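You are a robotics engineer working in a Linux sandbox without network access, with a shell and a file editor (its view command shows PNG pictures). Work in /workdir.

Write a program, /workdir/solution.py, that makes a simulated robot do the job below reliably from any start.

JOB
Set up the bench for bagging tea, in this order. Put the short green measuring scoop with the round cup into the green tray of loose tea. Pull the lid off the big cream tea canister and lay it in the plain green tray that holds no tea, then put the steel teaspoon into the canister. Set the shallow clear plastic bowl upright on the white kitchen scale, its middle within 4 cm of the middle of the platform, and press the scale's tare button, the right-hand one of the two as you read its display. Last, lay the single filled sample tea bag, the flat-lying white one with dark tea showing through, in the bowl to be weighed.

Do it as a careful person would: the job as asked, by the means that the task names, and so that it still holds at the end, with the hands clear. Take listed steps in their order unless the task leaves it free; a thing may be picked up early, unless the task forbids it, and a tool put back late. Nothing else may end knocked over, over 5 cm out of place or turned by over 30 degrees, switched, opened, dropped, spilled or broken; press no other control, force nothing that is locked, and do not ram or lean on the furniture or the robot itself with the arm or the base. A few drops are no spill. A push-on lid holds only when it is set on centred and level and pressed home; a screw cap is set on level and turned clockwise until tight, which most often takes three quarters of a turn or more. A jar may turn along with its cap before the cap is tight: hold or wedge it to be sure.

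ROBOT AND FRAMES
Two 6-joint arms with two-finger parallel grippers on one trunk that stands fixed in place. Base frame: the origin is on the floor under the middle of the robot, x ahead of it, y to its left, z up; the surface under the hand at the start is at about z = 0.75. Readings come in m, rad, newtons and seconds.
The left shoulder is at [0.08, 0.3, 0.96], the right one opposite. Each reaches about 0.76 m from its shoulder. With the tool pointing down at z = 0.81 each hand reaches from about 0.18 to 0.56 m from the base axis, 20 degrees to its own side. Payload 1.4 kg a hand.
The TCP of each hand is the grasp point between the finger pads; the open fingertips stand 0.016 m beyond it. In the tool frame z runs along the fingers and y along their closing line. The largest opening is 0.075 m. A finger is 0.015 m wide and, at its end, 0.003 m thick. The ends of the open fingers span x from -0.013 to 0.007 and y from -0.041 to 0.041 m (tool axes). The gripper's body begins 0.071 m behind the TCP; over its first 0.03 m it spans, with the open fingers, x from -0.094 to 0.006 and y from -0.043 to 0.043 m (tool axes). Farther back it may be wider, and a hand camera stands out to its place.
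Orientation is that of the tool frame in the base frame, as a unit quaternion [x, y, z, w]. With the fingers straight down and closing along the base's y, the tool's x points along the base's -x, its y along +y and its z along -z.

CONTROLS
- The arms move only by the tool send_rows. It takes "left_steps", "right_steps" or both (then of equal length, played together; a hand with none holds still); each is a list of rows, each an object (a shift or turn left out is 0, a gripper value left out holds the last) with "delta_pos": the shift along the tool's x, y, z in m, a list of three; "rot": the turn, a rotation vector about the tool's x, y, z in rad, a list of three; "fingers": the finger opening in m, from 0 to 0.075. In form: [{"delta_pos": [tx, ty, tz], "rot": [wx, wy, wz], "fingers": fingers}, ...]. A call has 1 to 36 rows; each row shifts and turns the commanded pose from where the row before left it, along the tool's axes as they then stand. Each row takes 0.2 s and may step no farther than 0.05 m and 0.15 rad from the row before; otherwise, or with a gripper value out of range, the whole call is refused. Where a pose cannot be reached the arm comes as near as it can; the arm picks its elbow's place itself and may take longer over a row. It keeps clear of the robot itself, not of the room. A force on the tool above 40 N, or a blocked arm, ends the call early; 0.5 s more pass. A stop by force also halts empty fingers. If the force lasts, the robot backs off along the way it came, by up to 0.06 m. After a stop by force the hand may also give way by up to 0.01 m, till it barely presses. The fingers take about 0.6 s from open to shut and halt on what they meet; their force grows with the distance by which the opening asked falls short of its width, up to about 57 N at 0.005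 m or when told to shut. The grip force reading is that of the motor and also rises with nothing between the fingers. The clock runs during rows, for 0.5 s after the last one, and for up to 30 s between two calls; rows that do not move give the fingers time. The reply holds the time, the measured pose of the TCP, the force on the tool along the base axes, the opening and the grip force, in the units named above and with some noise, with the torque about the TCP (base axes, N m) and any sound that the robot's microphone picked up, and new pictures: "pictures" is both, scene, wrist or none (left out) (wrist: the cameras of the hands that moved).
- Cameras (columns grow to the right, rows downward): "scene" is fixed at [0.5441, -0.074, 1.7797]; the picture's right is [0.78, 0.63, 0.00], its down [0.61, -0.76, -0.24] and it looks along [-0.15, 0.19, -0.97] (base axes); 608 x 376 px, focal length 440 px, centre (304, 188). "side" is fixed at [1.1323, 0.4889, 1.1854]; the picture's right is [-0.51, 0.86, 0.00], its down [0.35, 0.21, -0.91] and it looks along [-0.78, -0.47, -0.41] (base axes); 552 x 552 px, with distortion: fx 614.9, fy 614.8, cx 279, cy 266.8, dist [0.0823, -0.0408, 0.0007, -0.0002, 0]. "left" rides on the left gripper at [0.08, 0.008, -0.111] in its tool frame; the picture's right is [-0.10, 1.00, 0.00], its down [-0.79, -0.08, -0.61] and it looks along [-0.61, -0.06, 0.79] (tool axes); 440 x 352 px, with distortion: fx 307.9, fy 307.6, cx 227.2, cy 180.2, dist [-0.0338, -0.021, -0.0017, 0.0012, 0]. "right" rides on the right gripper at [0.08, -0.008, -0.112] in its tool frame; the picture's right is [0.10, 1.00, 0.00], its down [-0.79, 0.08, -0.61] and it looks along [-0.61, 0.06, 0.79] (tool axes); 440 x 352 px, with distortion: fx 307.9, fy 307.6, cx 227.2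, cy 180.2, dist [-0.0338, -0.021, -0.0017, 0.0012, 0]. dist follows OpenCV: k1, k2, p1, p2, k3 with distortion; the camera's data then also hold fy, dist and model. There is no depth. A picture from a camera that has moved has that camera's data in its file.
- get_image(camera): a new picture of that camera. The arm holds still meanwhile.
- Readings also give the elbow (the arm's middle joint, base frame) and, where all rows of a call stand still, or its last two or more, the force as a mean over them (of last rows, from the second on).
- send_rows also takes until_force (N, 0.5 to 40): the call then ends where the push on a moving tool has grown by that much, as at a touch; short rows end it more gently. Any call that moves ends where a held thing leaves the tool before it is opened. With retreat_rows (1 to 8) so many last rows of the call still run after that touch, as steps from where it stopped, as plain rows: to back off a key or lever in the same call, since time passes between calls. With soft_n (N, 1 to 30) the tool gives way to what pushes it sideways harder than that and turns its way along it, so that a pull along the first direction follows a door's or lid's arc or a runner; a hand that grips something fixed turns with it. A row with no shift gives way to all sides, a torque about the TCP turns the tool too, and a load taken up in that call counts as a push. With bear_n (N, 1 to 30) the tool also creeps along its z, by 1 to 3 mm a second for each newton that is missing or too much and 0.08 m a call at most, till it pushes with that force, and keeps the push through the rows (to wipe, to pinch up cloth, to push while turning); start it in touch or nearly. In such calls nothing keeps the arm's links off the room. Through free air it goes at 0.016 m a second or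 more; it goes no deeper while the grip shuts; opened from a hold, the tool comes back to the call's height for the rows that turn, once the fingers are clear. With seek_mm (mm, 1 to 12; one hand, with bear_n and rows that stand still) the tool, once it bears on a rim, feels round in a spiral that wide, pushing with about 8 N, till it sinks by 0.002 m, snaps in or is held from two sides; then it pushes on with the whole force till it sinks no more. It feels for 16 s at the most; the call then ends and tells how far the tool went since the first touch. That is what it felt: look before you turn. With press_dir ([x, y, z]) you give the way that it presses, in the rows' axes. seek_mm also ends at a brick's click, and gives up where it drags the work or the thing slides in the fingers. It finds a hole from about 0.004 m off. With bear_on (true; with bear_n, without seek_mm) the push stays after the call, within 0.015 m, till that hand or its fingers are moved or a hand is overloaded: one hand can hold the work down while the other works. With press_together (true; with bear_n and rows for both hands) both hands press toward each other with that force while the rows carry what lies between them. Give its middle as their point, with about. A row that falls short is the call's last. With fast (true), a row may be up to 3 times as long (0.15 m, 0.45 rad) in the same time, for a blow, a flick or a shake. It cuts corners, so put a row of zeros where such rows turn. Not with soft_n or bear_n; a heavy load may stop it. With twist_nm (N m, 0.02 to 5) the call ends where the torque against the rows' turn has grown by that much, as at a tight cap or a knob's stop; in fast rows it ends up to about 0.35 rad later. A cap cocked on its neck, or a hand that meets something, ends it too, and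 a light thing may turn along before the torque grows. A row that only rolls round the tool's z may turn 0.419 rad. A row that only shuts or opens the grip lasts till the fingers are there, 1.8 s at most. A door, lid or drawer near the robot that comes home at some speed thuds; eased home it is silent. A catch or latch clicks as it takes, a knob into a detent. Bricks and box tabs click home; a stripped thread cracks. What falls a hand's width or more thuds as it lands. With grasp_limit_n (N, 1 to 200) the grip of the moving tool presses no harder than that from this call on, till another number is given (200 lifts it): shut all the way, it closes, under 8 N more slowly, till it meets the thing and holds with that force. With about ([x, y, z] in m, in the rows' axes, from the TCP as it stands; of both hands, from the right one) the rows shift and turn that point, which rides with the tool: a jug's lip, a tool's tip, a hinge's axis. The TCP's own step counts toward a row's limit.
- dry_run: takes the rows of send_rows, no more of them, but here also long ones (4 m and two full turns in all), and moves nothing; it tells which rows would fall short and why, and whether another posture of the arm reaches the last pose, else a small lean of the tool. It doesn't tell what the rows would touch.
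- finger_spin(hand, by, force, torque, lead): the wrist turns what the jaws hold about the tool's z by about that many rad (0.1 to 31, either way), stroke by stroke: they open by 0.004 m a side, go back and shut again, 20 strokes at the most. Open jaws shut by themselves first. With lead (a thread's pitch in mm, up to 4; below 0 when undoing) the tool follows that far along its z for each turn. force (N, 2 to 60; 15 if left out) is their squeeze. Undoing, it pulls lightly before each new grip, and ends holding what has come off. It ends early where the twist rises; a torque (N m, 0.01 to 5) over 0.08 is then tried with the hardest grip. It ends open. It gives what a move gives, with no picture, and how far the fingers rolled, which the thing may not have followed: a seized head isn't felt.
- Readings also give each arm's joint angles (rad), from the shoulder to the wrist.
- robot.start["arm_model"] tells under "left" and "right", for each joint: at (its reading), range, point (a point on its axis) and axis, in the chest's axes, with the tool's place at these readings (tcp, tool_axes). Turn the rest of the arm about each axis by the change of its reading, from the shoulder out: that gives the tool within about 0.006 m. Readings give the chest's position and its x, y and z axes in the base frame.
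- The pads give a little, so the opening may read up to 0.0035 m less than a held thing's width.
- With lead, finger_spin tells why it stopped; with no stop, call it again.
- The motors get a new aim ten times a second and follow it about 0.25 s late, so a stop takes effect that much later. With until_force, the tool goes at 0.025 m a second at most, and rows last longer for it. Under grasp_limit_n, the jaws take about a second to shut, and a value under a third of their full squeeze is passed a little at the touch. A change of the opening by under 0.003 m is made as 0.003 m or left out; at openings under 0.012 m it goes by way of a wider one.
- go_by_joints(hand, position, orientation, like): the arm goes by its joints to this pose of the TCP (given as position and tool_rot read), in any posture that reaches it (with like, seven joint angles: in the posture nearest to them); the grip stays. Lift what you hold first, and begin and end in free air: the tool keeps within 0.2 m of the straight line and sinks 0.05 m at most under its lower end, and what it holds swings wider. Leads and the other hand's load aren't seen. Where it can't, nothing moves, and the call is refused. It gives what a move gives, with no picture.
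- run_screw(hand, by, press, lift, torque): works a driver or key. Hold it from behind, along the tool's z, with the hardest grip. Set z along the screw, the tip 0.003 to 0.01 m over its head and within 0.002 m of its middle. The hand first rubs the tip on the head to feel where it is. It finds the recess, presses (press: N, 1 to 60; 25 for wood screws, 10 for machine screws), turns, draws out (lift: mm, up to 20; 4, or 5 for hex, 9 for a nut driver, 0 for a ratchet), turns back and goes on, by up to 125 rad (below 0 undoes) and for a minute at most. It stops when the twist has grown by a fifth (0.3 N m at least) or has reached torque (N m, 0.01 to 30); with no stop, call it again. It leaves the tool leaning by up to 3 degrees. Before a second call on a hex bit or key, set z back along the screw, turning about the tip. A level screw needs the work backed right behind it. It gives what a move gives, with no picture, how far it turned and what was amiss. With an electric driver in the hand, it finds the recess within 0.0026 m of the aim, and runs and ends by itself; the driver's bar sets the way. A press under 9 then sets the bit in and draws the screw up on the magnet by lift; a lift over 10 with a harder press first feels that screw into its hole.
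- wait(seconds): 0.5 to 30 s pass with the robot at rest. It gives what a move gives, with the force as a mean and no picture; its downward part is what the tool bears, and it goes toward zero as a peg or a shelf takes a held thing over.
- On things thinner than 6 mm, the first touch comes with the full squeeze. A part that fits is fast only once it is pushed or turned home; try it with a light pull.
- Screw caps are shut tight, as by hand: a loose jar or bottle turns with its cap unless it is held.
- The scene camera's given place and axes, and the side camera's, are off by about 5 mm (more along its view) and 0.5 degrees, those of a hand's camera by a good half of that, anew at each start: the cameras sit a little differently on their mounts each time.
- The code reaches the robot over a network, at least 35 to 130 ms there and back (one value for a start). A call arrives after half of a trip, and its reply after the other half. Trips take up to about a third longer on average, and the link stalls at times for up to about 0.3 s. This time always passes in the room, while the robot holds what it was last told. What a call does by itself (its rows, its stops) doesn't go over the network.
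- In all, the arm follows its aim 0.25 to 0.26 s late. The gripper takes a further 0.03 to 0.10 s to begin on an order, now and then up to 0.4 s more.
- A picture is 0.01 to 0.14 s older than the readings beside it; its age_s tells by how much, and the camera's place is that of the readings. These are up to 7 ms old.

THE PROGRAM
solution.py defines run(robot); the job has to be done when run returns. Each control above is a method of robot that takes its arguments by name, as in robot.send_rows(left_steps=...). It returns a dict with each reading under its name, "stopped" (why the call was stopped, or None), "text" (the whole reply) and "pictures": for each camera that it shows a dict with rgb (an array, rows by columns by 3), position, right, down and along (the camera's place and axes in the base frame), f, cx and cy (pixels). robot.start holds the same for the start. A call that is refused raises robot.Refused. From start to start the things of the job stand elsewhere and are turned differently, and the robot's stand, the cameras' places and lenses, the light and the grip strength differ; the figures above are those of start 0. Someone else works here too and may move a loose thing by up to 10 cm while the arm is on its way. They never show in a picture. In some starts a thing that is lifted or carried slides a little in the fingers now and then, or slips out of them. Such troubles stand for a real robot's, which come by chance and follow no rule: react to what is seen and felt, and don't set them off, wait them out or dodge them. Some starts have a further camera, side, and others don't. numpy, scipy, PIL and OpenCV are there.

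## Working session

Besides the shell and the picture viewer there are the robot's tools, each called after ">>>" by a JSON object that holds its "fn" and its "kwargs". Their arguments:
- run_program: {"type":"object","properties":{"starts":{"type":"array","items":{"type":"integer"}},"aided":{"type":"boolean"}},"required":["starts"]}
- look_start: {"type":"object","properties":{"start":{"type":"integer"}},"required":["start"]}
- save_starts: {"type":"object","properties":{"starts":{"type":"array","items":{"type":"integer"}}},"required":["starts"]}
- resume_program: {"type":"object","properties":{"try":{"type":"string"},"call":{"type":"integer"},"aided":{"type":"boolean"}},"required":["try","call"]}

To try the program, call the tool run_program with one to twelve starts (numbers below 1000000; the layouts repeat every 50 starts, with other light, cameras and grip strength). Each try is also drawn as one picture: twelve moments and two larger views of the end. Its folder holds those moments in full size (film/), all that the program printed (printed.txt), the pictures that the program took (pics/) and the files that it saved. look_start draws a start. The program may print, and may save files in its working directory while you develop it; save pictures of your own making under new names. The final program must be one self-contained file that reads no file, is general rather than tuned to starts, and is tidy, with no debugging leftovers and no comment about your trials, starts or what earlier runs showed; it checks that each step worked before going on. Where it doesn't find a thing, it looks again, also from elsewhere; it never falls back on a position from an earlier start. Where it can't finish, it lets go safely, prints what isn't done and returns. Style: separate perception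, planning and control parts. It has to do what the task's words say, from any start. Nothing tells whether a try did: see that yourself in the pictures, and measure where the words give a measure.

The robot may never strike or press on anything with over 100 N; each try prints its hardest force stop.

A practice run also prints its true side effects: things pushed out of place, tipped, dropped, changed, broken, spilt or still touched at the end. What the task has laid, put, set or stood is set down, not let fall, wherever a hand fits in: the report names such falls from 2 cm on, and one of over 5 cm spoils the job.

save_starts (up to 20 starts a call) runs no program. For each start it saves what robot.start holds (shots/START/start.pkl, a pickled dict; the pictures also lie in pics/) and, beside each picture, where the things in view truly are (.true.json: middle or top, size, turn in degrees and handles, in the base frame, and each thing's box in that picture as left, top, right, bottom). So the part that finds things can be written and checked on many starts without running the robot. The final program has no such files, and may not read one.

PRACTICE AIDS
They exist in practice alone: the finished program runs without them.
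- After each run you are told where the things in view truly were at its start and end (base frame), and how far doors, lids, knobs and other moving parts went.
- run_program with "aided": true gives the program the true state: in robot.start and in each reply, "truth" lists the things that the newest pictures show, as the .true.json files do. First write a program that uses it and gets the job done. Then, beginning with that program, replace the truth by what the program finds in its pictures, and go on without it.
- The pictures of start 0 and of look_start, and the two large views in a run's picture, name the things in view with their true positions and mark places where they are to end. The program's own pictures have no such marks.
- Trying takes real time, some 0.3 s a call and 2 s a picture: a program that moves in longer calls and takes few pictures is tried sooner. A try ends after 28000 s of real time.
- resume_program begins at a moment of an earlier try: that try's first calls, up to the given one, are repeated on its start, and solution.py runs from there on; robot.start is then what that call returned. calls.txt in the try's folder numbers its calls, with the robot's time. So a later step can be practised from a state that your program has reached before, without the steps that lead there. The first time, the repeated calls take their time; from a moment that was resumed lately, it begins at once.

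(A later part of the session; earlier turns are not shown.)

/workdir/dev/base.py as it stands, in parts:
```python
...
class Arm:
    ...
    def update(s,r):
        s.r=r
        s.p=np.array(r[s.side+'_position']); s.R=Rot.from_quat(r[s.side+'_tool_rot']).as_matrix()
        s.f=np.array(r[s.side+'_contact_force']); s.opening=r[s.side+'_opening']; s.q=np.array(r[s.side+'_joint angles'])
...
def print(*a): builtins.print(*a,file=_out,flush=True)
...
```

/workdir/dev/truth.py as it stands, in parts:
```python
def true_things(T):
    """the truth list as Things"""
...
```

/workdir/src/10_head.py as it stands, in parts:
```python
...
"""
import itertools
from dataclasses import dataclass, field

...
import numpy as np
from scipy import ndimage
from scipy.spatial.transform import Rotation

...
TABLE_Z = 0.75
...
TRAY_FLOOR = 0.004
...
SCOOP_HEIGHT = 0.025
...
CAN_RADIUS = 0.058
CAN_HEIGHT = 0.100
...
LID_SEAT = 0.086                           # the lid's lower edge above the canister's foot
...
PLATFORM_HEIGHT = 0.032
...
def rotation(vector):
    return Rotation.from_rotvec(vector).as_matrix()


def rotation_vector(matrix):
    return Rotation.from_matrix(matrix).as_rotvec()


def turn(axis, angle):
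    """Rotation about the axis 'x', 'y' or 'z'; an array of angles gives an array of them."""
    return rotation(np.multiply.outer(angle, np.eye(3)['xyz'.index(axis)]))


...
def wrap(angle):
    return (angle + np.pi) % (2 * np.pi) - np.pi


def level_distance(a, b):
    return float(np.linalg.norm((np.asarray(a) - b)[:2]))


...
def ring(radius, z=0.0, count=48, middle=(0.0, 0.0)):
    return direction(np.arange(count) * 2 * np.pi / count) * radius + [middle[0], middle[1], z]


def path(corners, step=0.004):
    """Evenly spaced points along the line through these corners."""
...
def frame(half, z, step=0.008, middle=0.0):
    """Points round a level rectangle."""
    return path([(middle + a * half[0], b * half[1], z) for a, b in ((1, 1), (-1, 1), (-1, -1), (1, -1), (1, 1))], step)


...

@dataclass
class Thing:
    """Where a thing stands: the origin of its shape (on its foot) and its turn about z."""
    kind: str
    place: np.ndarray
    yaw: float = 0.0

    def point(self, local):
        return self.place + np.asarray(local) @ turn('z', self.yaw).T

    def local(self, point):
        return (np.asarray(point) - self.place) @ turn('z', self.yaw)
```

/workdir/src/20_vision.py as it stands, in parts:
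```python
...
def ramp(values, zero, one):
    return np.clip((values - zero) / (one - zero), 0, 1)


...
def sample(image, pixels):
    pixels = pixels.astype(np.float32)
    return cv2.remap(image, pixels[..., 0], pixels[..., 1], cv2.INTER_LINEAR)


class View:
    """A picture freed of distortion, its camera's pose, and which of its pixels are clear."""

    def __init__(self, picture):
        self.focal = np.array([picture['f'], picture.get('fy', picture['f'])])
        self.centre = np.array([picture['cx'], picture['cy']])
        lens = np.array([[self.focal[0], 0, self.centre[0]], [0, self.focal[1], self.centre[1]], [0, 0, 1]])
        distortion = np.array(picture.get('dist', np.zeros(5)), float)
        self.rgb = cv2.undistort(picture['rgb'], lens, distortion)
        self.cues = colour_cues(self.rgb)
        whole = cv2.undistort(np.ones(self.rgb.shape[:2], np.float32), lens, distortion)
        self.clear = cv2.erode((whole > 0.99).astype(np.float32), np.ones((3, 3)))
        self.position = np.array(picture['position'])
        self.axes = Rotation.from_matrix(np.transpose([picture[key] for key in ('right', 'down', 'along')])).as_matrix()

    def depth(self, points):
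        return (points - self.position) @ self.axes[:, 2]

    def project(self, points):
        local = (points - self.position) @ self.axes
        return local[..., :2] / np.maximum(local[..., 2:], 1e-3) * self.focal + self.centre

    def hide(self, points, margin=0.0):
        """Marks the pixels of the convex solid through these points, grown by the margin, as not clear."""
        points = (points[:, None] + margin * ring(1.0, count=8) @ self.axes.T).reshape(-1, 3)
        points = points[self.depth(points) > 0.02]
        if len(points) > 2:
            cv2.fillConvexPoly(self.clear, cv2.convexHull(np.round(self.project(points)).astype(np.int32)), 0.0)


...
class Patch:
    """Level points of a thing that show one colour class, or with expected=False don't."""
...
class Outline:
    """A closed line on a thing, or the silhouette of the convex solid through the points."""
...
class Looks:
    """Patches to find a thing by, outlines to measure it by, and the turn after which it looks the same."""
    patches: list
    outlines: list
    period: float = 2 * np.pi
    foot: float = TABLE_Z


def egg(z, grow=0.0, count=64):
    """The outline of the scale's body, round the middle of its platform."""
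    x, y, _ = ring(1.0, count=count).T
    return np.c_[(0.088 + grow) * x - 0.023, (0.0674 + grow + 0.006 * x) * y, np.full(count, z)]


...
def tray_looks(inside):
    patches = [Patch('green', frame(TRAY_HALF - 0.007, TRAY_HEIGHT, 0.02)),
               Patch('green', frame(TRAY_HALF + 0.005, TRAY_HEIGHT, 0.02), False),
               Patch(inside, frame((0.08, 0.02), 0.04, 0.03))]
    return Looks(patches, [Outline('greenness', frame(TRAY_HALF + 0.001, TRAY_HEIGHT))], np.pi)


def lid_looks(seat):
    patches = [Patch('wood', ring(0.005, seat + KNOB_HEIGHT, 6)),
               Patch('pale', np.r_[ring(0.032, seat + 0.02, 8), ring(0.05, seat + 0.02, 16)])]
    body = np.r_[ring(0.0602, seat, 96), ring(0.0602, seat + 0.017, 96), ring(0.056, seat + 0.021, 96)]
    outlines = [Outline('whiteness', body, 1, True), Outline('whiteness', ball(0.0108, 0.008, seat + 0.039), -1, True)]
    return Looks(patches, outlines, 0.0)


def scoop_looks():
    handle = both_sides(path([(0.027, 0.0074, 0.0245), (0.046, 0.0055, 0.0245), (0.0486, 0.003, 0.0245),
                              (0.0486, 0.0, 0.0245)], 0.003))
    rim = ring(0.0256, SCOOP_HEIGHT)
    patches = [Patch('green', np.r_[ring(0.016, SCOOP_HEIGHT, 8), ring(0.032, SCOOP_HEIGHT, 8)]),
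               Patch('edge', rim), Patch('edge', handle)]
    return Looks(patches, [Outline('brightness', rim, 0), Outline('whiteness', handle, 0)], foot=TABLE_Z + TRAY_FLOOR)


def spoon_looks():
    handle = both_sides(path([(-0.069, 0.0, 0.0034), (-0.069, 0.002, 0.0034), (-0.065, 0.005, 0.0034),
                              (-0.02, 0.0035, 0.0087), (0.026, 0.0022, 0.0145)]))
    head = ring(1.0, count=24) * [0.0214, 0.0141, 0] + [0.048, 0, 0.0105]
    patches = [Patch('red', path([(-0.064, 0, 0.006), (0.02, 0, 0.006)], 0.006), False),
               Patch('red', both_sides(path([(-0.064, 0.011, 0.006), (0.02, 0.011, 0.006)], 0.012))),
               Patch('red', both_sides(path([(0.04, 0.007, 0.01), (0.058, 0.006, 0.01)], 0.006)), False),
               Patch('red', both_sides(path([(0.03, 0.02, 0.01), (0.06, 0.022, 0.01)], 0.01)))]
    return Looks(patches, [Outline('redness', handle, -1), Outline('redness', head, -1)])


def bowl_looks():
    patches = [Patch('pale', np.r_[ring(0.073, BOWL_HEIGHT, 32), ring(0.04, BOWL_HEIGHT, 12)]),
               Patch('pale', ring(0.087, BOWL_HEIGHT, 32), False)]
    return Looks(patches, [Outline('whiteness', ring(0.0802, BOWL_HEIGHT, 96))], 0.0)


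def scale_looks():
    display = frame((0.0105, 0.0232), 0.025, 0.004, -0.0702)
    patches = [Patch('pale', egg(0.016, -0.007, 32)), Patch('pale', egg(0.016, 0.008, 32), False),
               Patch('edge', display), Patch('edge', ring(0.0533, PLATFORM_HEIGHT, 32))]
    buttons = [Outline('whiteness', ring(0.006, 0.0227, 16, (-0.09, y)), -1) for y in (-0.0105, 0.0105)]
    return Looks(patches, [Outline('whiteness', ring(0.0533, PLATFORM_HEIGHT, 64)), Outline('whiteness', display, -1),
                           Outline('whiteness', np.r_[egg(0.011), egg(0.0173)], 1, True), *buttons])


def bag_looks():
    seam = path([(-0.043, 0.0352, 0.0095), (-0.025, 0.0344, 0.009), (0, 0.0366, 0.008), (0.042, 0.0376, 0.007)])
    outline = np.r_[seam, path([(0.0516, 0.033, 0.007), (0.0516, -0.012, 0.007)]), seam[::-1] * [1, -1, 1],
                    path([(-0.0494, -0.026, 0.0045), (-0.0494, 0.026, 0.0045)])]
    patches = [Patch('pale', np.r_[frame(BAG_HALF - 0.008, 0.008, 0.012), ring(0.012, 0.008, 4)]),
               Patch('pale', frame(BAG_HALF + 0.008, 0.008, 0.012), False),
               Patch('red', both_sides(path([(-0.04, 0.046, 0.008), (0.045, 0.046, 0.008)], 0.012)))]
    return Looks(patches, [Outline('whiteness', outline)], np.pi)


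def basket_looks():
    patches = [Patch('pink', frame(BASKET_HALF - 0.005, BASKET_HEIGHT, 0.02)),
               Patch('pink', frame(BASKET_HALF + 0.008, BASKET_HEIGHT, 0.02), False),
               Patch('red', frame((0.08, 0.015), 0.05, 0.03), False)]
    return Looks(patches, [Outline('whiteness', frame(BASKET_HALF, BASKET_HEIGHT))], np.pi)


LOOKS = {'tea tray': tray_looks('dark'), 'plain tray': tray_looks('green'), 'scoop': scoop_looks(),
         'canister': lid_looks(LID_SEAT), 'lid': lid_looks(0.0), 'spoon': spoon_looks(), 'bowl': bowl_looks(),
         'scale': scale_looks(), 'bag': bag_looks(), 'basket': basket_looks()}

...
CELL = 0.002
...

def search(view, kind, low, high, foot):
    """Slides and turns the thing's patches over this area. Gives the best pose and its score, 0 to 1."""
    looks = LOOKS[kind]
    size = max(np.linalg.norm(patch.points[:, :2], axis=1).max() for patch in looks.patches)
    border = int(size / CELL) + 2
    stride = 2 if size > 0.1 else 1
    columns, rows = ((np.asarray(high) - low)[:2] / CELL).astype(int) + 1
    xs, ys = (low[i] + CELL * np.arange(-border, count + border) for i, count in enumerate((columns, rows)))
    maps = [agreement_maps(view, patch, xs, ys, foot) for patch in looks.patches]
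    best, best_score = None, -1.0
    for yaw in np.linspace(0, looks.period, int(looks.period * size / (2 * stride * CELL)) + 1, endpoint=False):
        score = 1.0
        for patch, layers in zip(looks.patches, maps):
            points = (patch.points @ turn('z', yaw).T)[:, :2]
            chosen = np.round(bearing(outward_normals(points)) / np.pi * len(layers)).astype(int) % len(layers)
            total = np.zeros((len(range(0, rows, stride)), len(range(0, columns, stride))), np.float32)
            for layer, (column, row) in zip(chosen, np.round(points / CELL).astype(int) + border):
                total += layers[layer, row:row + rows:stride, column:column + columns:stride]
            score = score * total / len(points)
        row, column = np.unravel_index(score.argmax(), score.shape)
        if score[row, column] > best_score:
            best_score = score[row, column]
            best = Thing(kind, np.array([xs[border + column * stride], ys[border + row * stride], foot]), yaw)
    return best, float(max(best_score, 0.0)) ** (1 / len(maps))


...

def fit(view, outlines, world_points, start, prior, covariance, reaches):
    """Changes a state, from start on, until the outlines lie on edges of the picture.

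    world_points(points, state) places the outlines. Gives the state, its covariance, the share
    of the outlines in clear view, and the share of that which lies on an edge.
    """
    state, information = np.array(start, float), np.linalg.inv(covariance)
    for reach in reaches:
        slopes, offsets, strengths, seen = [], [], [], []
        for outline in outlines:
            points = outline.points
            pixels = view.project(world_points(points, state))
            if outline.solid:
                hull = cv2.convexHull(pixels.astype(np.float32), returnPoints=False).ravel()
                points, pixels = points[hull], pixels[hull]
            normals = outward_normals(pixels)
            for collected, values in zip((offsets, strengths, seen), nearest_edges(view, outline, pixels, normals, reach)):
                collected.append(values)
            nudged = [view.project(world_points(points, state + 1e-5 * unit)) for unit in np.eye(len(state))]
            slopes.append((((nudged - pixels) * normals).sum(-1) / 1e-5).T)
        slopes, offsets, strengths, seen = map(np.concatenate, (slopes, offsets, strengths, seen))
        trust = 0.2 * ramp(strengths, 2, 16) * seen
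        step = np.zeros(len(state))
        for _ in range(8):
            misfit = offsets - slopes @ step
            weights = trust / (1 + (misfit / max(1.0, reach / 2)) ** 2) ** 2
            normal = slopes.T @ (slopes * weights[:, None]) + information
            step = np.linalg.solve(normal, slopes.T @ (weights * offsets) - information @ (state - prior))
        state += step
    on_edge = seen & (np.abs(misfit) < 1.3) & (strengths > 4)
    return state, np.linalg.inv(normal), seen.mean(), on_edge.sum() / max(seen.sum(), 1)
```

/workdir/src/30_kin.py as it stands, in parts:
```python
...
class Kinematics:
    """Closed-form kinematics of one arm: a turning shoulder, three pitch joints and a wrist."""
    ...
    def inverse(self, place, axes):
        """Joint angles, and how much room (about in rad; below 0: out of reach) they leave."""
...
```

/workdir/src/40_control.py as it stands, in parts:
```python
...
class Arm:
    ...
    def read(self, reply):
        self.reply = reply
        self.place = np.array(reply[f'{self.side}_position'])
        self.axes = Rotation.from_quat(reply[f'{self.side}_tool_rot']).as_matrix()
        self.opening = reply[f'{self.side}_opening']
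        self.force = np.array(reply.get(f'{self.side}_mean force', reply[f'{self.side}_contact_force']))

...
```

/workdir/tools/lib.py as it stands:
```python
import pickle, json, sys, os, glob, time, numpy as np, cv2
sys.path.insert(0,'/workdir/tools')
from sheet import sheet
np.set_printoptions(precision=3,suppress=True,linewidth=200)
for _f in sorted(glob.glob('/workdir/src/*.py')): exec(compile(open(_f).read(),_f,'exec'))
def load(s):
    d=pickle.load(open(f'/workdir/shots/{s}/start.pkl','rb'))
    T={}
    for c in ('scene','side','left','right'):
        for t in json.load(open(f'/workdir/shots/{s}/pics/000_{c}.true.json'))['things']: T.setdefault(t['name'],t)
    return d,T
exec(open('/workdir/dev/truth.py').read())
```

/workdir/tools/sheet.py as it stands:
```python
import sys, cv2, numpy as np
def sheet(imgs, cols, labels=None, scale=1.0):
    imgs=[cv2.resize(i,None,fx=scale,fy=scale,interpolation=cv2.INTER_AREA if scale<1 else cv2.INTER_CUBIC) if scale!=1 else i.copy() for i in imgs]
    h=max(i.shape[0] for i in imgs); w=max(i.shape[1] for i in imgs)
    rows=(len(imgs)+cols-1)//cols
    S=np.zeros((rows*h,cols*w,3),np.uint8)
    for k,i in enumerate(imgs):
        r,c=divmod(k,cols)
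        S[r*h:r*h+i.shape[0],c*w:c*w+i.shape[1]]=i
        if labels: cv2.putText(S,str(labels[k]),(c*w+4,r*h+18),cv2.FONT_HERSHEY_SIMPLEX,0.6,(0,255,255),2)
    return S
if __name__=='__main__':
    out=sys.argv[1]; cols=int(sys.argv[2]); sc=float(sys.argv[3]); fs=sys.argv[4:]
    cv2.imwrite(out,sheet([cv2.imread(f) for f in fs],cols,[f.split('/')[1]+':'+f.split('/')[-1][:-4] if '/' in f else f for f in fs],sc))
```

View /workdir/view/a.png

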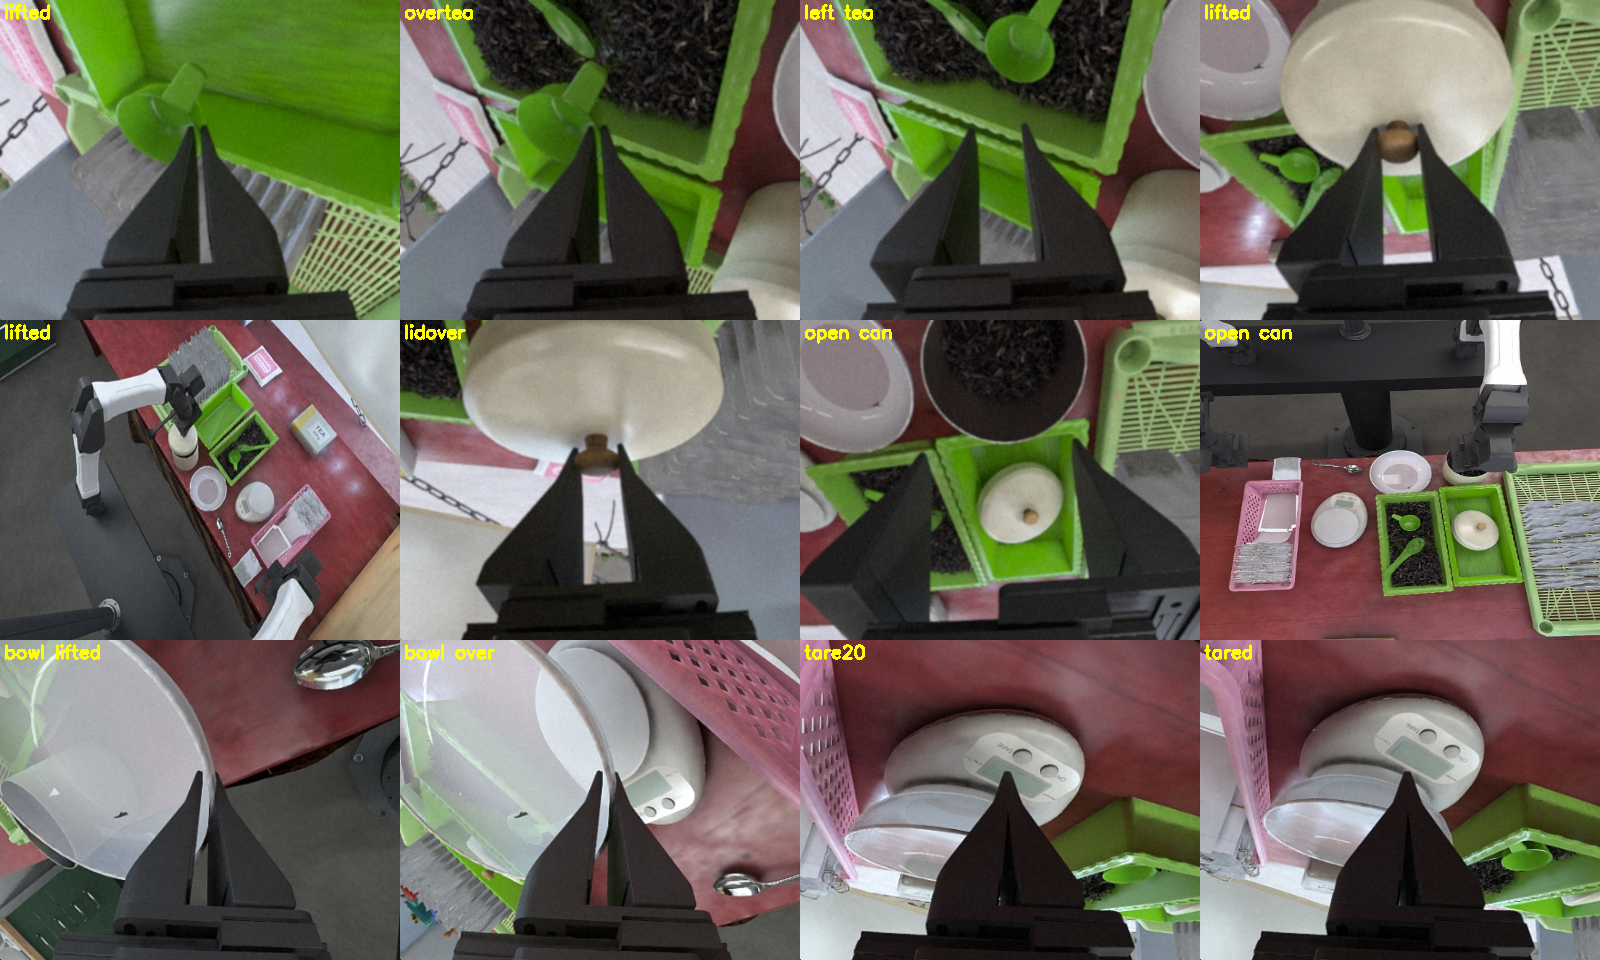

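```bash
cd /workdir; python3 - <<'E'
s=open('src/20_vision.py').read()
s=s.replace('''    """A picture freed of distortion, its camera's pose, and which of its pixels are clear."""

    def __init__(self, picture):
''','''    """A picture freed of distortion, its camera's pose, and which of its pixels are clear.

    The camera may truly be turned about the pivot, by a twist of the given covariance.
    """

    def __init__(self, picture):
''')
s=s.replace('''.as_matrix()

    def depth(self''','''.as_matrix()
        self.pivot, self.twist_covariance = self.position, np.eye(3) * 1e-8

    def twisted(self, twist):
        view = copy.copy(self)
        view.position = self.pivot + rotation(twist) @ (self.position - self.pivot)
        view.axes = rotation(twist) @ self.axes
        return view

    def depth(self''')
s=s.replace('''    """Patches to find a thing by, outlines to measure it by, and the turn after which it looks the same."""
    patches: list
    outlines: list
    period: float = 2 * np.pi
    foot: float = TABLE_Z
''','''    patches: list          # to find the thing by
    outlines: list         # to measure it by
    sure: float            # the least quality of a sighting that is believed
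    period: float = 2 * np.pi     # the turn after which its patches are the same; 0: round
''')
s=s.replace("TRAY_HEIGHT))], np.pi)","TRAY_HEIGHT))], 0.50, np.pi)")
s=s.replace("return Looks(patches, outlines, 0.0)","""return Looks(patches, outlines, 0.45, 0.0)


def open_canister_looks():
    patches = [Patch('dark', np.r_[ring(0.05, CAN_HEIGHT, 24), ring(0.03, CAN_HEIGHT, 8)]),
               Patch('edge', ring(CAN_RADIUS - 0.002, CAN_HEIGHT)), Patch('dark', ring(0.0585, CAN_HEIGHT, 24), False)]
    return Looks(patches, [Outline('brightness', ring(CAN_RADIUS - 0.0015, CAN_HEIGHT, 96), -1)], 0.60, 0.0)""")
s=s.replace("""Patch('green', np.r_[ring(0.016, SCOOP_HEIGHT, 8), ring(0.032, SCOOP_HEIGHT, 8)]),
               Patch('edge', rim), Patch('edge', handle)]""","""Patch('green', ring(0.019, SCOOP_HEIGHT, 12)), Patch('edge', rim), Patch('edge', handle)]""")
s=s.replace("handle, 0)], foot=TABLE_Z + TRAY_FLOOR)","handle, 0)], 0.64)")
s=s.replace("Outline('redness', head, -1)])","Outline('redness', head, -1)], 0.60)")
s=s.replace("BOWL_HEIGHT, 96))], 0.0)","BOWL_HEIGHT, 96))], 0.60, 0.0)")
a=s.index("def scale_looks"); b=s.index("def bag_looks")
s=s[:a]+'''def scale_looks(loaded):
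    """A loaded scale is known by its front alone, since the bowl hides the rest."""
    def shown(points):
        return points[points[:, 0] < -0.055] if loaded else points

    display = frame((0.0105, 0.0232), 0.025, 0.004, -0.0702)
    patches = [Patch('pale', shown(egg(0.016, -0.007, 48))), Patch('pale', shown(egg(0.016, 0.008, 48)), False),
               Patch('edge', display)]
    outlines = [Outline('whiteness', display, -1), Outline('whiteness', shown(np.r_[egg(0.011), egg(0.0173)]), 1, True)]
    outlines += [Outline('whiteness', ring(0.006, 0.0227, 16, (-0.09, y)), -1) for y in (-0.0105, 0.0105)]
    if not loaded:
        patches.append(Patch('edge', ring(0.0533, PLATFORM_HEIGHT, 32)))
        outlines.append(Outline('whiteness', ring(0.0533, PLATFORM_HEIGHT, 64)))
    return Looks(patches, outlines, 0.52)


'''+s[b:]
s=s.replace("[Outline('whiteness', outline)], np.pi)","[Outline('whiteness', outline)], 0.62, np.pi)")
s=s.replace("BASKET_HEIGHT))], np.pi)","BASKET_HEIGHT))], 0.42, np.pi)")
s=s.replace("""         'canister': lid_looks(LID_SEAT), 'lid': lid_looks(0.0), 'spoon': spoon_looks(), 'bowl': bowl_looks(),
         'scale': scale_looks(), 'bag': bag_looks(), 'basket': basket_looks()}""","""         'canister': lid_looks(LID_SEAT), 'open canister': open_canister_looks(), 'lid': lid_looks(0.0),
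         'spoon': spoon_looks(), 'bowl': bowl_looks(), 'scale': scale_looks(False), 'loaded scale': scale_looks(True),
         'bag': bag_looks(), 'basket': basket_looks()}""")
s=s.replace('''def search(view, kind, low, high, foot):
    """Slides and turns the thing's patches over this area. Gives the best pose and its score, 0 to 1."""
    looks = LOOKS[kind]
''','''def search(view, guess, span):
    """Slides and turns a thing's patches within the span of the guess. Gives the best pose and its score, 0 to 1."""
    kind, looks, foot = guess.kind, LOOKS[guess.kind], guess.place[2]
''')
s=s.replace('''    columns, rows = ((np.asarray(high) - low)[:2] / CELL).astype(int) + 1
    xs, ys = (low[i] + CELL * np.arange(-border, count + border) for i, count in enumerate((columns, rows)))
''','''    columns, rows = 2 * (np.broadcast_to(span, 2) / CELL).astype(int) + 1
    xs, ys = (middle + CELL * (np.arange(-border, count + border) - count // 2)
              for middle, count in zip(guess.place, (columns, rows)))
''')
s=s.replace('''def fit(view, outlines, world_points, start, prior, covariance, reaches):''','''def fit(view, outlines, world_points, start, prior, covariance, play):''')
s=s.replace('''    world_points(points, state) places the outlines. Gives the state, its covariance, the share
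    of the outlines in clear view, and the share of that which lies on an edge.
''','''    world_points(points, state) places the outlines; play is how far off they may be at the start.
    Gives the state, its covariance, the share of the outlines in clear view, and the share of
    that which lies on an edge.
''')
s=s.replace('''    for reach in reaches:
''','''    pixels_per_metre = view.focal[0] / max(view.depth(world_points(outlines[0].points, state)).mean(), 0.1)
    finest = max(2.0, 0.0012 * pixels_per_metre)
    for reach in np.r_[np.geomspace(max(play * pixels_per_metre, 4.0), finest, 5), finest]:
''')
s=s.replace("(misfit / max(1.0, reach / 2))","(2 * misfit / reach)").replace("(np.abs(misfit) < 1.3)","(np.abs(misfit) < 0.65 * finest)")
s+='''

@dataclass
class Sighting:
    thing: Thing
    quality: float
    twist: np.ndarray
    twist_covariance: np.ndarray


def shade(view, points):
    return sample(view.cues['whiteness'], view.project(points)[None]).mean()


def sight_from(view, twist, guess, span, trusted):
    """Searches with the camera taken as so twisted, then fits the thing's pose and the twist together."""
    looks = LOOKS[guess.kind]
    found, score = search(view.twisted(twist), guess, span)
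    if found.kind == 'bag':
        halves = [shade(view.twisted(twist), found.point(ring(0.012, 0.01, 8, (x, 0)))) for x in (-0.022, 0.026)]
        found.yaw += np.pi * (halves[0] > halves[1])
    start = np.r_[found.place, found.yaw, twist]
    prior, spread = np.r_[found.place, found.yaw, 0, 0, 0], np.array([0.03, 0.03, 0.005, 0.2])
    doubt = 2 * np.sqrt(np.trace(view.twist_covariance)) * np.linalg.norm(found.place - view.pivot)
    if trusted and level_distance(found.place, guess.place) < 0.02 + doubt:
        prior[:2], spread[:2] = guess.place[:2], 0.012
        swing = wrap(2 * (guess.yaw - found.yaw)) / 2
        if abs(swing) < 0.15:
            prior[3], spread[3] = found.yaw + swing, 0.03

    def world_points(points, state):
        placed = Thing(found.kind, state[:3], state[3]).point(points)
        return view.pivot + (placed - view.pivot) @ rotation(state[4:])

    covariance = block_diag(np.diag(spread ** 2), view.twist_covariance)
    state, covariance, seen, support = fit(view, looks.outlines, world_points, start, prior, covariance, 0.006)
    quality = score * support * ramp(seen, 0.2, 0.5)
    return Sighting(Thing(found.kind, state[:3], wrap(state[3])), quality, state[4:], covariance[4:, 4:])


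def sight(view, guess, span, trusted=False):
    """Looks for a thing within the span of the guess; a trusted guess helps to tell the camera's twist."""
    twists = [np.zeros(3)]
    if np.trace(view.twist_covariance) > np.radians(3) ** 2:
        twists = [np.radians([x, y, 0]) for x in (-3.5, 0, 3.5) for y in (-3.5, 0, 3.5)]
    best = max((sight_from(view, twist, guess, span, trusted) for twist in twists), key=lambda s: s.quality)
    return best if best.quality >= LOOKS[guess.kind].sure else None


# ----- The cameras on the hands ------------------------------------------------------

# A finger's silhouette from its back round the tip to the edge of its inner face (y = 0), and its root.
FINGER = np.array([(8, 18.1, -42.7), (7, 6.9, -13.1), (6, 2.9, 14.8), (6, 0.5, 15.3), (-4, 0, 15), (-12, 0, 7.3),
                   (-26, 0, -12.7), (-38, 0, -31.7)]) / 1000
FINGER_ROOT = np.array([(8, 7, -13), (8, 27, -60), (8, 0, -60), (-62, 0, -60), (-26, 0, -13)]) / 1000
PALM = np.array([(x, y, z) for x, z in ((9, -57), (9, -85), (-94, -57)) for y in (-75, 75)]) / 1000


class HandCamera:
    """Learns how the camera sits on its hand, from the fingers in each picture, and how the wrist is off its reading."""

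    def __init__(self):
        self.mount, self.mount_covariance = np.zeros(3), np.eye(3) * 0.003 ** 2
        self.wrist_error, self.wrist_covariance = np.zeros(3), np.eye(3) * np.radians(3) ** 2

    def view(self, picture, place, axes, wrist_axes, opening):
        """The picture with the camera's true pose as far as it is known, from the hand's pose as read."""
        def both_fingers(points):
            return [(points + [0, opening / 2, 0]) * [1, side, 1] for side in (-1, 1)]

        def world_points(points, mount):
            return place + (points + mount) @ axes.T

        view = View(picture)
        if opening > 0.02:
            outlines = [Outline('brightness', points, -1) for points in both_fingers(path(FINGER, 0.0025))]
            covariance = self.mount_covariance + np.eye(3) * 0.0002 ** 2
            play = 0.001 + np.sqrt(np.trace(covariance))
            mount, covariance, _, support = fit(view, outlines, world_points, self.mount, self.mount, covariance, play)
            if support > 0.6:
                self.mount, self.mount_covariance = mount, covariance
        for solid in (*both_fingers(FINGER[1:7]), *both_fingers(FINGER_ROOT), PALM):
            view.hide(world_points(solid, self.mount), 0.0015)
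        view.position, view.pivot = view.position - axes @ self.mount, place
        view.twist_covariance = wrist_axes @ (self.wrist_covariance + np.eye(3) * np.radians(0.4) ** 2) @ wrist_axes.T
        return view.twisted(wrist_axes @ self.wrist_error)

    def learn(self, sighting, wrist_axes):
        self.wrist_error = self.wrist_error + wrist_axes.T @ sighting.twist
        self.wrist_covariance = wrist_axes.T @ sighting.twist_covariance @ wrist_axes
'''
open('src/20_vision.py','w').write(s)
s=open('src/10_head.py').read()
s=s.replace("import itertools\nfrom dataclasses import dataclass, field","import copy\nfrom dataclasses import dataclass").replace("from scipy import ndimage\n","from scipy.linalg import block_diag\n")
open('src/10_head.py','w').write(s)
E
cat >> tools/lib.py <<'E'
def draw(view,things,s=1.5):
    im=view.rgb[:,:,::-1].copy(); im[view.clear<0.5]=im[view.clear<0.5]//2+np.array([60,0,0],np.uint8)
    im=cv2.resize(im,None,fx=s,fy=s,interpolation=cv2.INTER_CUBIC)
    for t in things:
        for o in LOOKS[t.kind].outlines:
            uv=view.project(t.point(o.points))
            if o.solid: uv=cv2.convexHull(uv.astype(np.float32))[:,0]
            for u in uv:
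                if abs(u).max()<3000: cv2.circle(im,tuple(np.round((u+.5)*s-.5).astype(int)),1,(255,255,0),-1)
    return im
E
cat > tools/t_wrist.py <<'E'
from lib import *
KIND={'scoop':'scoop','lid':'canister','spoon':'spoon','bowl':'bowl','scale':'scale','bag':'bag'}
for k in LOOKS: LOOKS[k].sure=0
I=[];lab=[]
for s in (3,5,8,21):
    L=pickle.load(open(f'runs/007_start{s}/log.pkl','rb')); d,T=load(s); W=true_things(T)
    K={a:Kinematics(d['arm_model'][a],np.array(d['chest position'])) for a in('left','right')}; C={a:HandCamera() for a in K}
    sv=View(L[2]['pic']); B={k:sight(sv,Thing(k,np.array([0.56,0,0.754 if k=='scoop' else 0.75])),(0.28,0.5)).thing for k in list(KIND.values())+['plain tray']}
    for l in L:
        W.update({k:v for k,v in true_things(l['truth']).items() if k in('scoop',)})
        k=KIND.get(l['tag'].rstrip('0123456789'))
        if l['tag']=='calib' and l['side']=='left': k='plain tray'
        if not k: continue
        a=l['side']; U=l['R']@turn('z',-K[a].sense*K[a].inverse(l['p'],l['R'])[0][5]); t0=time.time()
        v=C[a].view(l['pic'],l['p'],l['R'],U,l['opening']); g=sight(v,B[k],0.12,True)
        if g.quality>0.45: C[a].learn(g,U); B[k]=g.thing
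        print(s,a[0],f"{l['tag']:9s} q{g.quality:.2f} d",np.round((W[k].place-g.thing.place)*1000).astype(int),'yaw %.1f'%np.degrees(wrap(2*(W[k].yaw-g.thing.yaw))/2),'eps',np.degrees(C[a].wrist_error).round(1),'mount',(C[a].mount*1000).round(1),'%.1fs'%(time.time()-t0))
        if s==3 or g.quality<0.6: I.append(draw(v.twisted(g.twist),[g.thing],1)); lab.append(f"{s} {l['tag']} {g.quality:.2f}")
cv2.imwrite('view/a.png',sheet(I,4,lab,1))
E
python3 tools/t_wrist.py
```

```text
3 l calib     q0.75 d [-16  -8   1] yaw -0.2 eps [-0.1 -1.2 -3.8] mount [ 2.2 -3.7 -3.8] 0.8s
3 l scoop100  q0.67 d [-10   0  -5] yaw 0.9 eps [-0.2 -1.1 -3.4] mount [ 2.2 -3.7 -3.8] 0.1s
3 l scoop50   q0.67 d [-2  4 -8] yaw 0.3 eps [ 0.4 -0.3 -3.2] mount [ 2.6 -3.7 -3.7] 0.1s
3 l lid80     q0.87 d [-5  2 -8] yaw 0.0 eps [ 1.   3.6 -3.2] mount [ 2.6 -3.3 -3.6] 0.0s
3 l lid35     q0.93 d [-3  2 -8] yaw 0.1 eps [ 1.1  4.  -3.3] mount [ 2.6 -2.9 -3.4] 0.0s
3 l spoon100  q0.79 d [-9 25 -1] yaw -1.8 eps [ 1.2  4.  -3.1] mount [ 2.4 -2.9 -3.3] 0.1s
3 l spoon40   q0.77 d [-10  25  -3] yaw -1.7 eps [ 1.3  4.1 -3.1] mount [ 2.7 -3.1 -3.1] 0.1s
3 r bowl110   q0.87 d [ 1 -3 -5] yaw 0.0 eps [ 2.3  0.6 -0.2] mount [ 2.   2.7 -4.9] 0.1s
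3 r bowl55    q0.84 d [ 1 -4 -3] yaw 0.0 eps [ 2.3  0.8 -0.1] mount [ 2.1  2.4 -5. ] 0.2s
3 r scale110  q0.76 d [ 2 -2 -2] yaw -0.0 eps [ 1.5  0.9 -1.9] mount [ 2.1  3.  -5.1] 0.2s
3 r scale50   q0.72 d [ 2 -3 -1] yaw 0.1 eps [ 1.5  0.8 -1.9] mount [ 2.2  3.3 -5.3] 0.2s
3 r scale20   q0.64 d [ 2 -3 -1] yaw 0.2 eps [ 1.6  0.7 -1.9] mount [ 2.3  3.4 -5.5] 0.2s
3 r bag100    q0.97 d [ 2 -1  0] yaw -0.3 eps [ 1.5  0.7 -2. ] mount [ 2.5  2.9 -5.5] 0.1s
3 r bag50     q0.98 d [ 2 -2  0] yaw -0.3 eps [ 1.5  0.7 -2. ] mount [ 2.6  3.3 -5.6] 0.1s
3 r bag25     q0.92 d [ 2 -2  0] yaw -0.4 eps [ 1.5  0.8 -1.9] mount [ 2.7  3.6 -5.7] 0.1s
5 l calib     q0.16 d [7 7 5] yaw -0.3 eps [0. 0. 0.] mount [ 2.9 -1.  -0.4] 0.8s
5 l scoop100  q0.60 d [0 2 4] yaw 35.0 eps [-0.4 -1.4  1.3] mount [ 3.3 -0.9 -0.4] 1.0s
5 l scoop50   q0.80 d [-3  1  6] yaw 1.4 eps [-0.2 -1.6  0.9] mount [ 3.8 -0.8 -0.4] 0.6s
5 l lid80     q0.76 d [-2  0  4] yaw -0.0 eps [-0.3 -1.8  1.1] mount [ 3.2 -1.1 -0.5] 0.1s
5 l lid35     q0.84 d [-3 -1  5] yaw -0.0 eps [-0.3 -1.9  1.2] mount [ 2.9 -1.1 -0.5] 0.0s
5 r spoon100  q0.97 d [5 4 2] yaw 1.1 eps [-1.3 -1.6 -1.2] mount [-7.8 -3.3  2.8] 0.6s
5 r spoon40   q0.97 d [2 3 4] yaw 1.3 eps [-1.8 -1.7 -1.2] mount [-8.1 -3.3  2.9] 0.6s
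5 r bowl110   q0.81 d [-5  6  2] yaw 0.0 eps [-0.8 -3.1 -2. ] mount [-7.7 -3.5  3.1] 0.0s
5 r bowl55    q0.83 d [-4  6  4] yaw 0.0 eps [-0.5 -3.  -2.1] mount [-7.3 -3.6  3.2] 0.0s
5 r scale110  q0.75 d [-2  3  3] yaw 0.1 eps [-0.6 -2.7 -1.9] mount [-7.6 -3.2  3.2] 0.1s
5 r scale50   q0.70 d [-1  3  4] yaw 0.2 eps [-0.7 -2.6 -1.9] mount [-7.9 -2.8  3.1] 0.1s
5 r scale20   q0.56 d [-1  2  4] yaw 0.2 eps [-0.7 -2.5 -1.9] mount [-8.1 -2.8  3.1] 0.1s
5 r bag100    q0.96 d [2 0 3] yaw 0.2 eps [-0.7 -2.6 -2. ] mount [-7.9 -2.8  3.1] 0.1s
5 r bag50     q0.98 d [2 0 4] yaw 0.3 eps [-0.7 -2.5 -2. ] mount [-7.9 -2.5  3. ] 0.1s
5 r bag25     q0.95 d [2 0 4] yaw 0.1 eps [-0.7 -2.4 -1.9] mount [-7.9 -2.4  2.9] 0.1s
8 l calib     q0.52 d [13  2  7] yaw 0.3 eps [ 1.7 -2.3  1.8] mount [-3.   2.3  0.6] 0.5s
8 l scoop100  q0.41 d [ 2 -3 -3] yaw -4.7 eps [ 1.7 -2.3  1.8] mount [-3.1  1.7  0.8] 0.1s
8 l scoop50   q0.77 d [-2  1  6] yaw 1.7 eps [ 1.3 -2.7  1.9] mount [-3.1  1.5  1.1] 0.1s
8 l lid80     q0.78 d [-3 -3  7] yaw -0.0 eps [ 1.4 -3.1  1.8] mount [-2.9  2.1  1.2] 0.0s
8 l lid35     q0.85 d [-3 -4  7] yaw 0.0 eps [ 1.4 -3.2  1.7] mount [-2.8  2.4  1.3] 0.0s
8 r spoon100  q0.30 d [ -7 -81  -1] yaw 6.3 eps [0. 0. 0.] mount [-1.1  1.2  4.4] 0.7s
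8 r spoon40   q0.27 d [ -6 -82  -1] yaw 6.1 eps [0. 0. 0.] mount [-1.2  0.8  4.2] 0.5s
8 r bowl110   q0.86 d [ 1 -1 -1] yaw -0.0 eps [ 1.3  1.9 -0.2] mount [-1.5  0.5  4.3] 0.1s
8 r bowl55    q0.85 d [ 2  0 -1] yaw -0.0 eps [ 1.5  1.8 -0.3] mount [-1.2  0.1  4.3] 0.1s
8 r scale110  q0.78 d [ 2  2 -1] yaw 1.7 eps [ 0.8  1.7 -2. ] mount [-0.9 -0.2  4.4] 0.1s
8 r scale50   q0.69 d [ 2  0 -2] yaw 1.8 eps [ 0.9  1.4 -1.8] mount [-1.1 -0.3  4.4] 0.2s
8 r scale20   q0.56 d [ 2 -1 -2] yaw 1.8 eps [ 1.   1.3 -1.8] mount [-1.2 -0.2  4.4] 0.2s
8 r bag100    q0.97 d [2 0 0] yaw 0.9 eps [ 1.   1.3 -2.1] mount [-1.1 -0.5  4.4] 0.1s
8 r bag50     q0.98 d [2 0 0] yaw 1.0 eps [ 0.9  1.3 -2.1] mount [-1.  -0.1  4.4] 0.1s
8 r bag25     q0.93 d [2 0 0] yaw 1.1 eps [ 0.9  1.3 -2.1] mount [-1.1  0.   4.5] 0.1s
21 l calib     q0.40 d [94 66 -2] yaw 89.4 eps [0. 0. 0.] mount [1.  0.  1.6] 0.7s
21 l scoop100  q0.74 d [-2 -1  6] yaw -0.1 eps [-1.2 -2.6  0.4] mount [0.7 0.6 1.6] 0.9s
21 l scoop50   q0.83 d [-3 -2  8] yaw -0.2 eps [-1.  -2.7  0.3] mount [1.  0.5 1.5] 0.9s
21 l lid80     q0.83 d [-1  0  7] yaw -0.0 eps [-0.9 -3.1  0.2] mount [1.  0.  1.5] 0.0s
21 l lid35     q0.84 d [-2  0  7] yaw -0.0 eps [-0.9 -3.3  0.2] mount [ 0.8 -0.1  1.5] 0.0s
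21 l spoon100  q0.78 d [-2 -6 -1] yaw 0.0 eps [-0.8 -3.3  0.4] mount [0.7 0.3 1.6] 0.1s
21 l spoon40   q0.84 d [-1 -6  0] yaw 0.0 eps [-0.7 -3.2  0.4] mount [0.9 0.1 1.6] 0.1s
21 r bowl110   q0.84 d [-1  3 -2] yaw 0.0 eps [ 2.1 -0.1 -1. ] mount [-1.4 -0.4  2.6] 0.1s
21 r bowl55    q0.81 d [-1  5 -1] yaw 0.0 eps [ 2.5  0.2 -1.3] mount [-1.1 -1.   2.7] 0.1s
21 r scale110  q0.80 d [ 0  2 -3] yaw 0.9 eps [ 1.7  0.6 -3.1] mount [-1.1 -1.   2.7] 1.0s
21 r scale50   q0.68 d [ 1  2 -1] yaw 0.9 eps [ 1.6  0.6 -3.2] mount [-1.4 -0.6  2.6] 0.1s
21 r scale20   q0.56 d [ 1  2 -1] yaw 0.9 eps [ 1.7  0.5 -3.2] mount [-1.5 -0.2  2.5] 0.1s
21 r bag100    q0.97 d [3 1 0] yaw 0.8 eps [ 1.6  0.6 -3.3] mount [-1.5 -0.1  2.6] 0.1s
21 r bag50     q0.98 d [2 1 0] yaw 0.7 eps [ 1.6  0.6 -3.2] mount [-1.8 -0.2  2.5] 0.1s
21 r bag25     q0.92 d [3 0 0] yaw 0.8 eps [ 1.6  0.7 -3.3] mount [-1.8 -0.3  2.5] 0.1s
```

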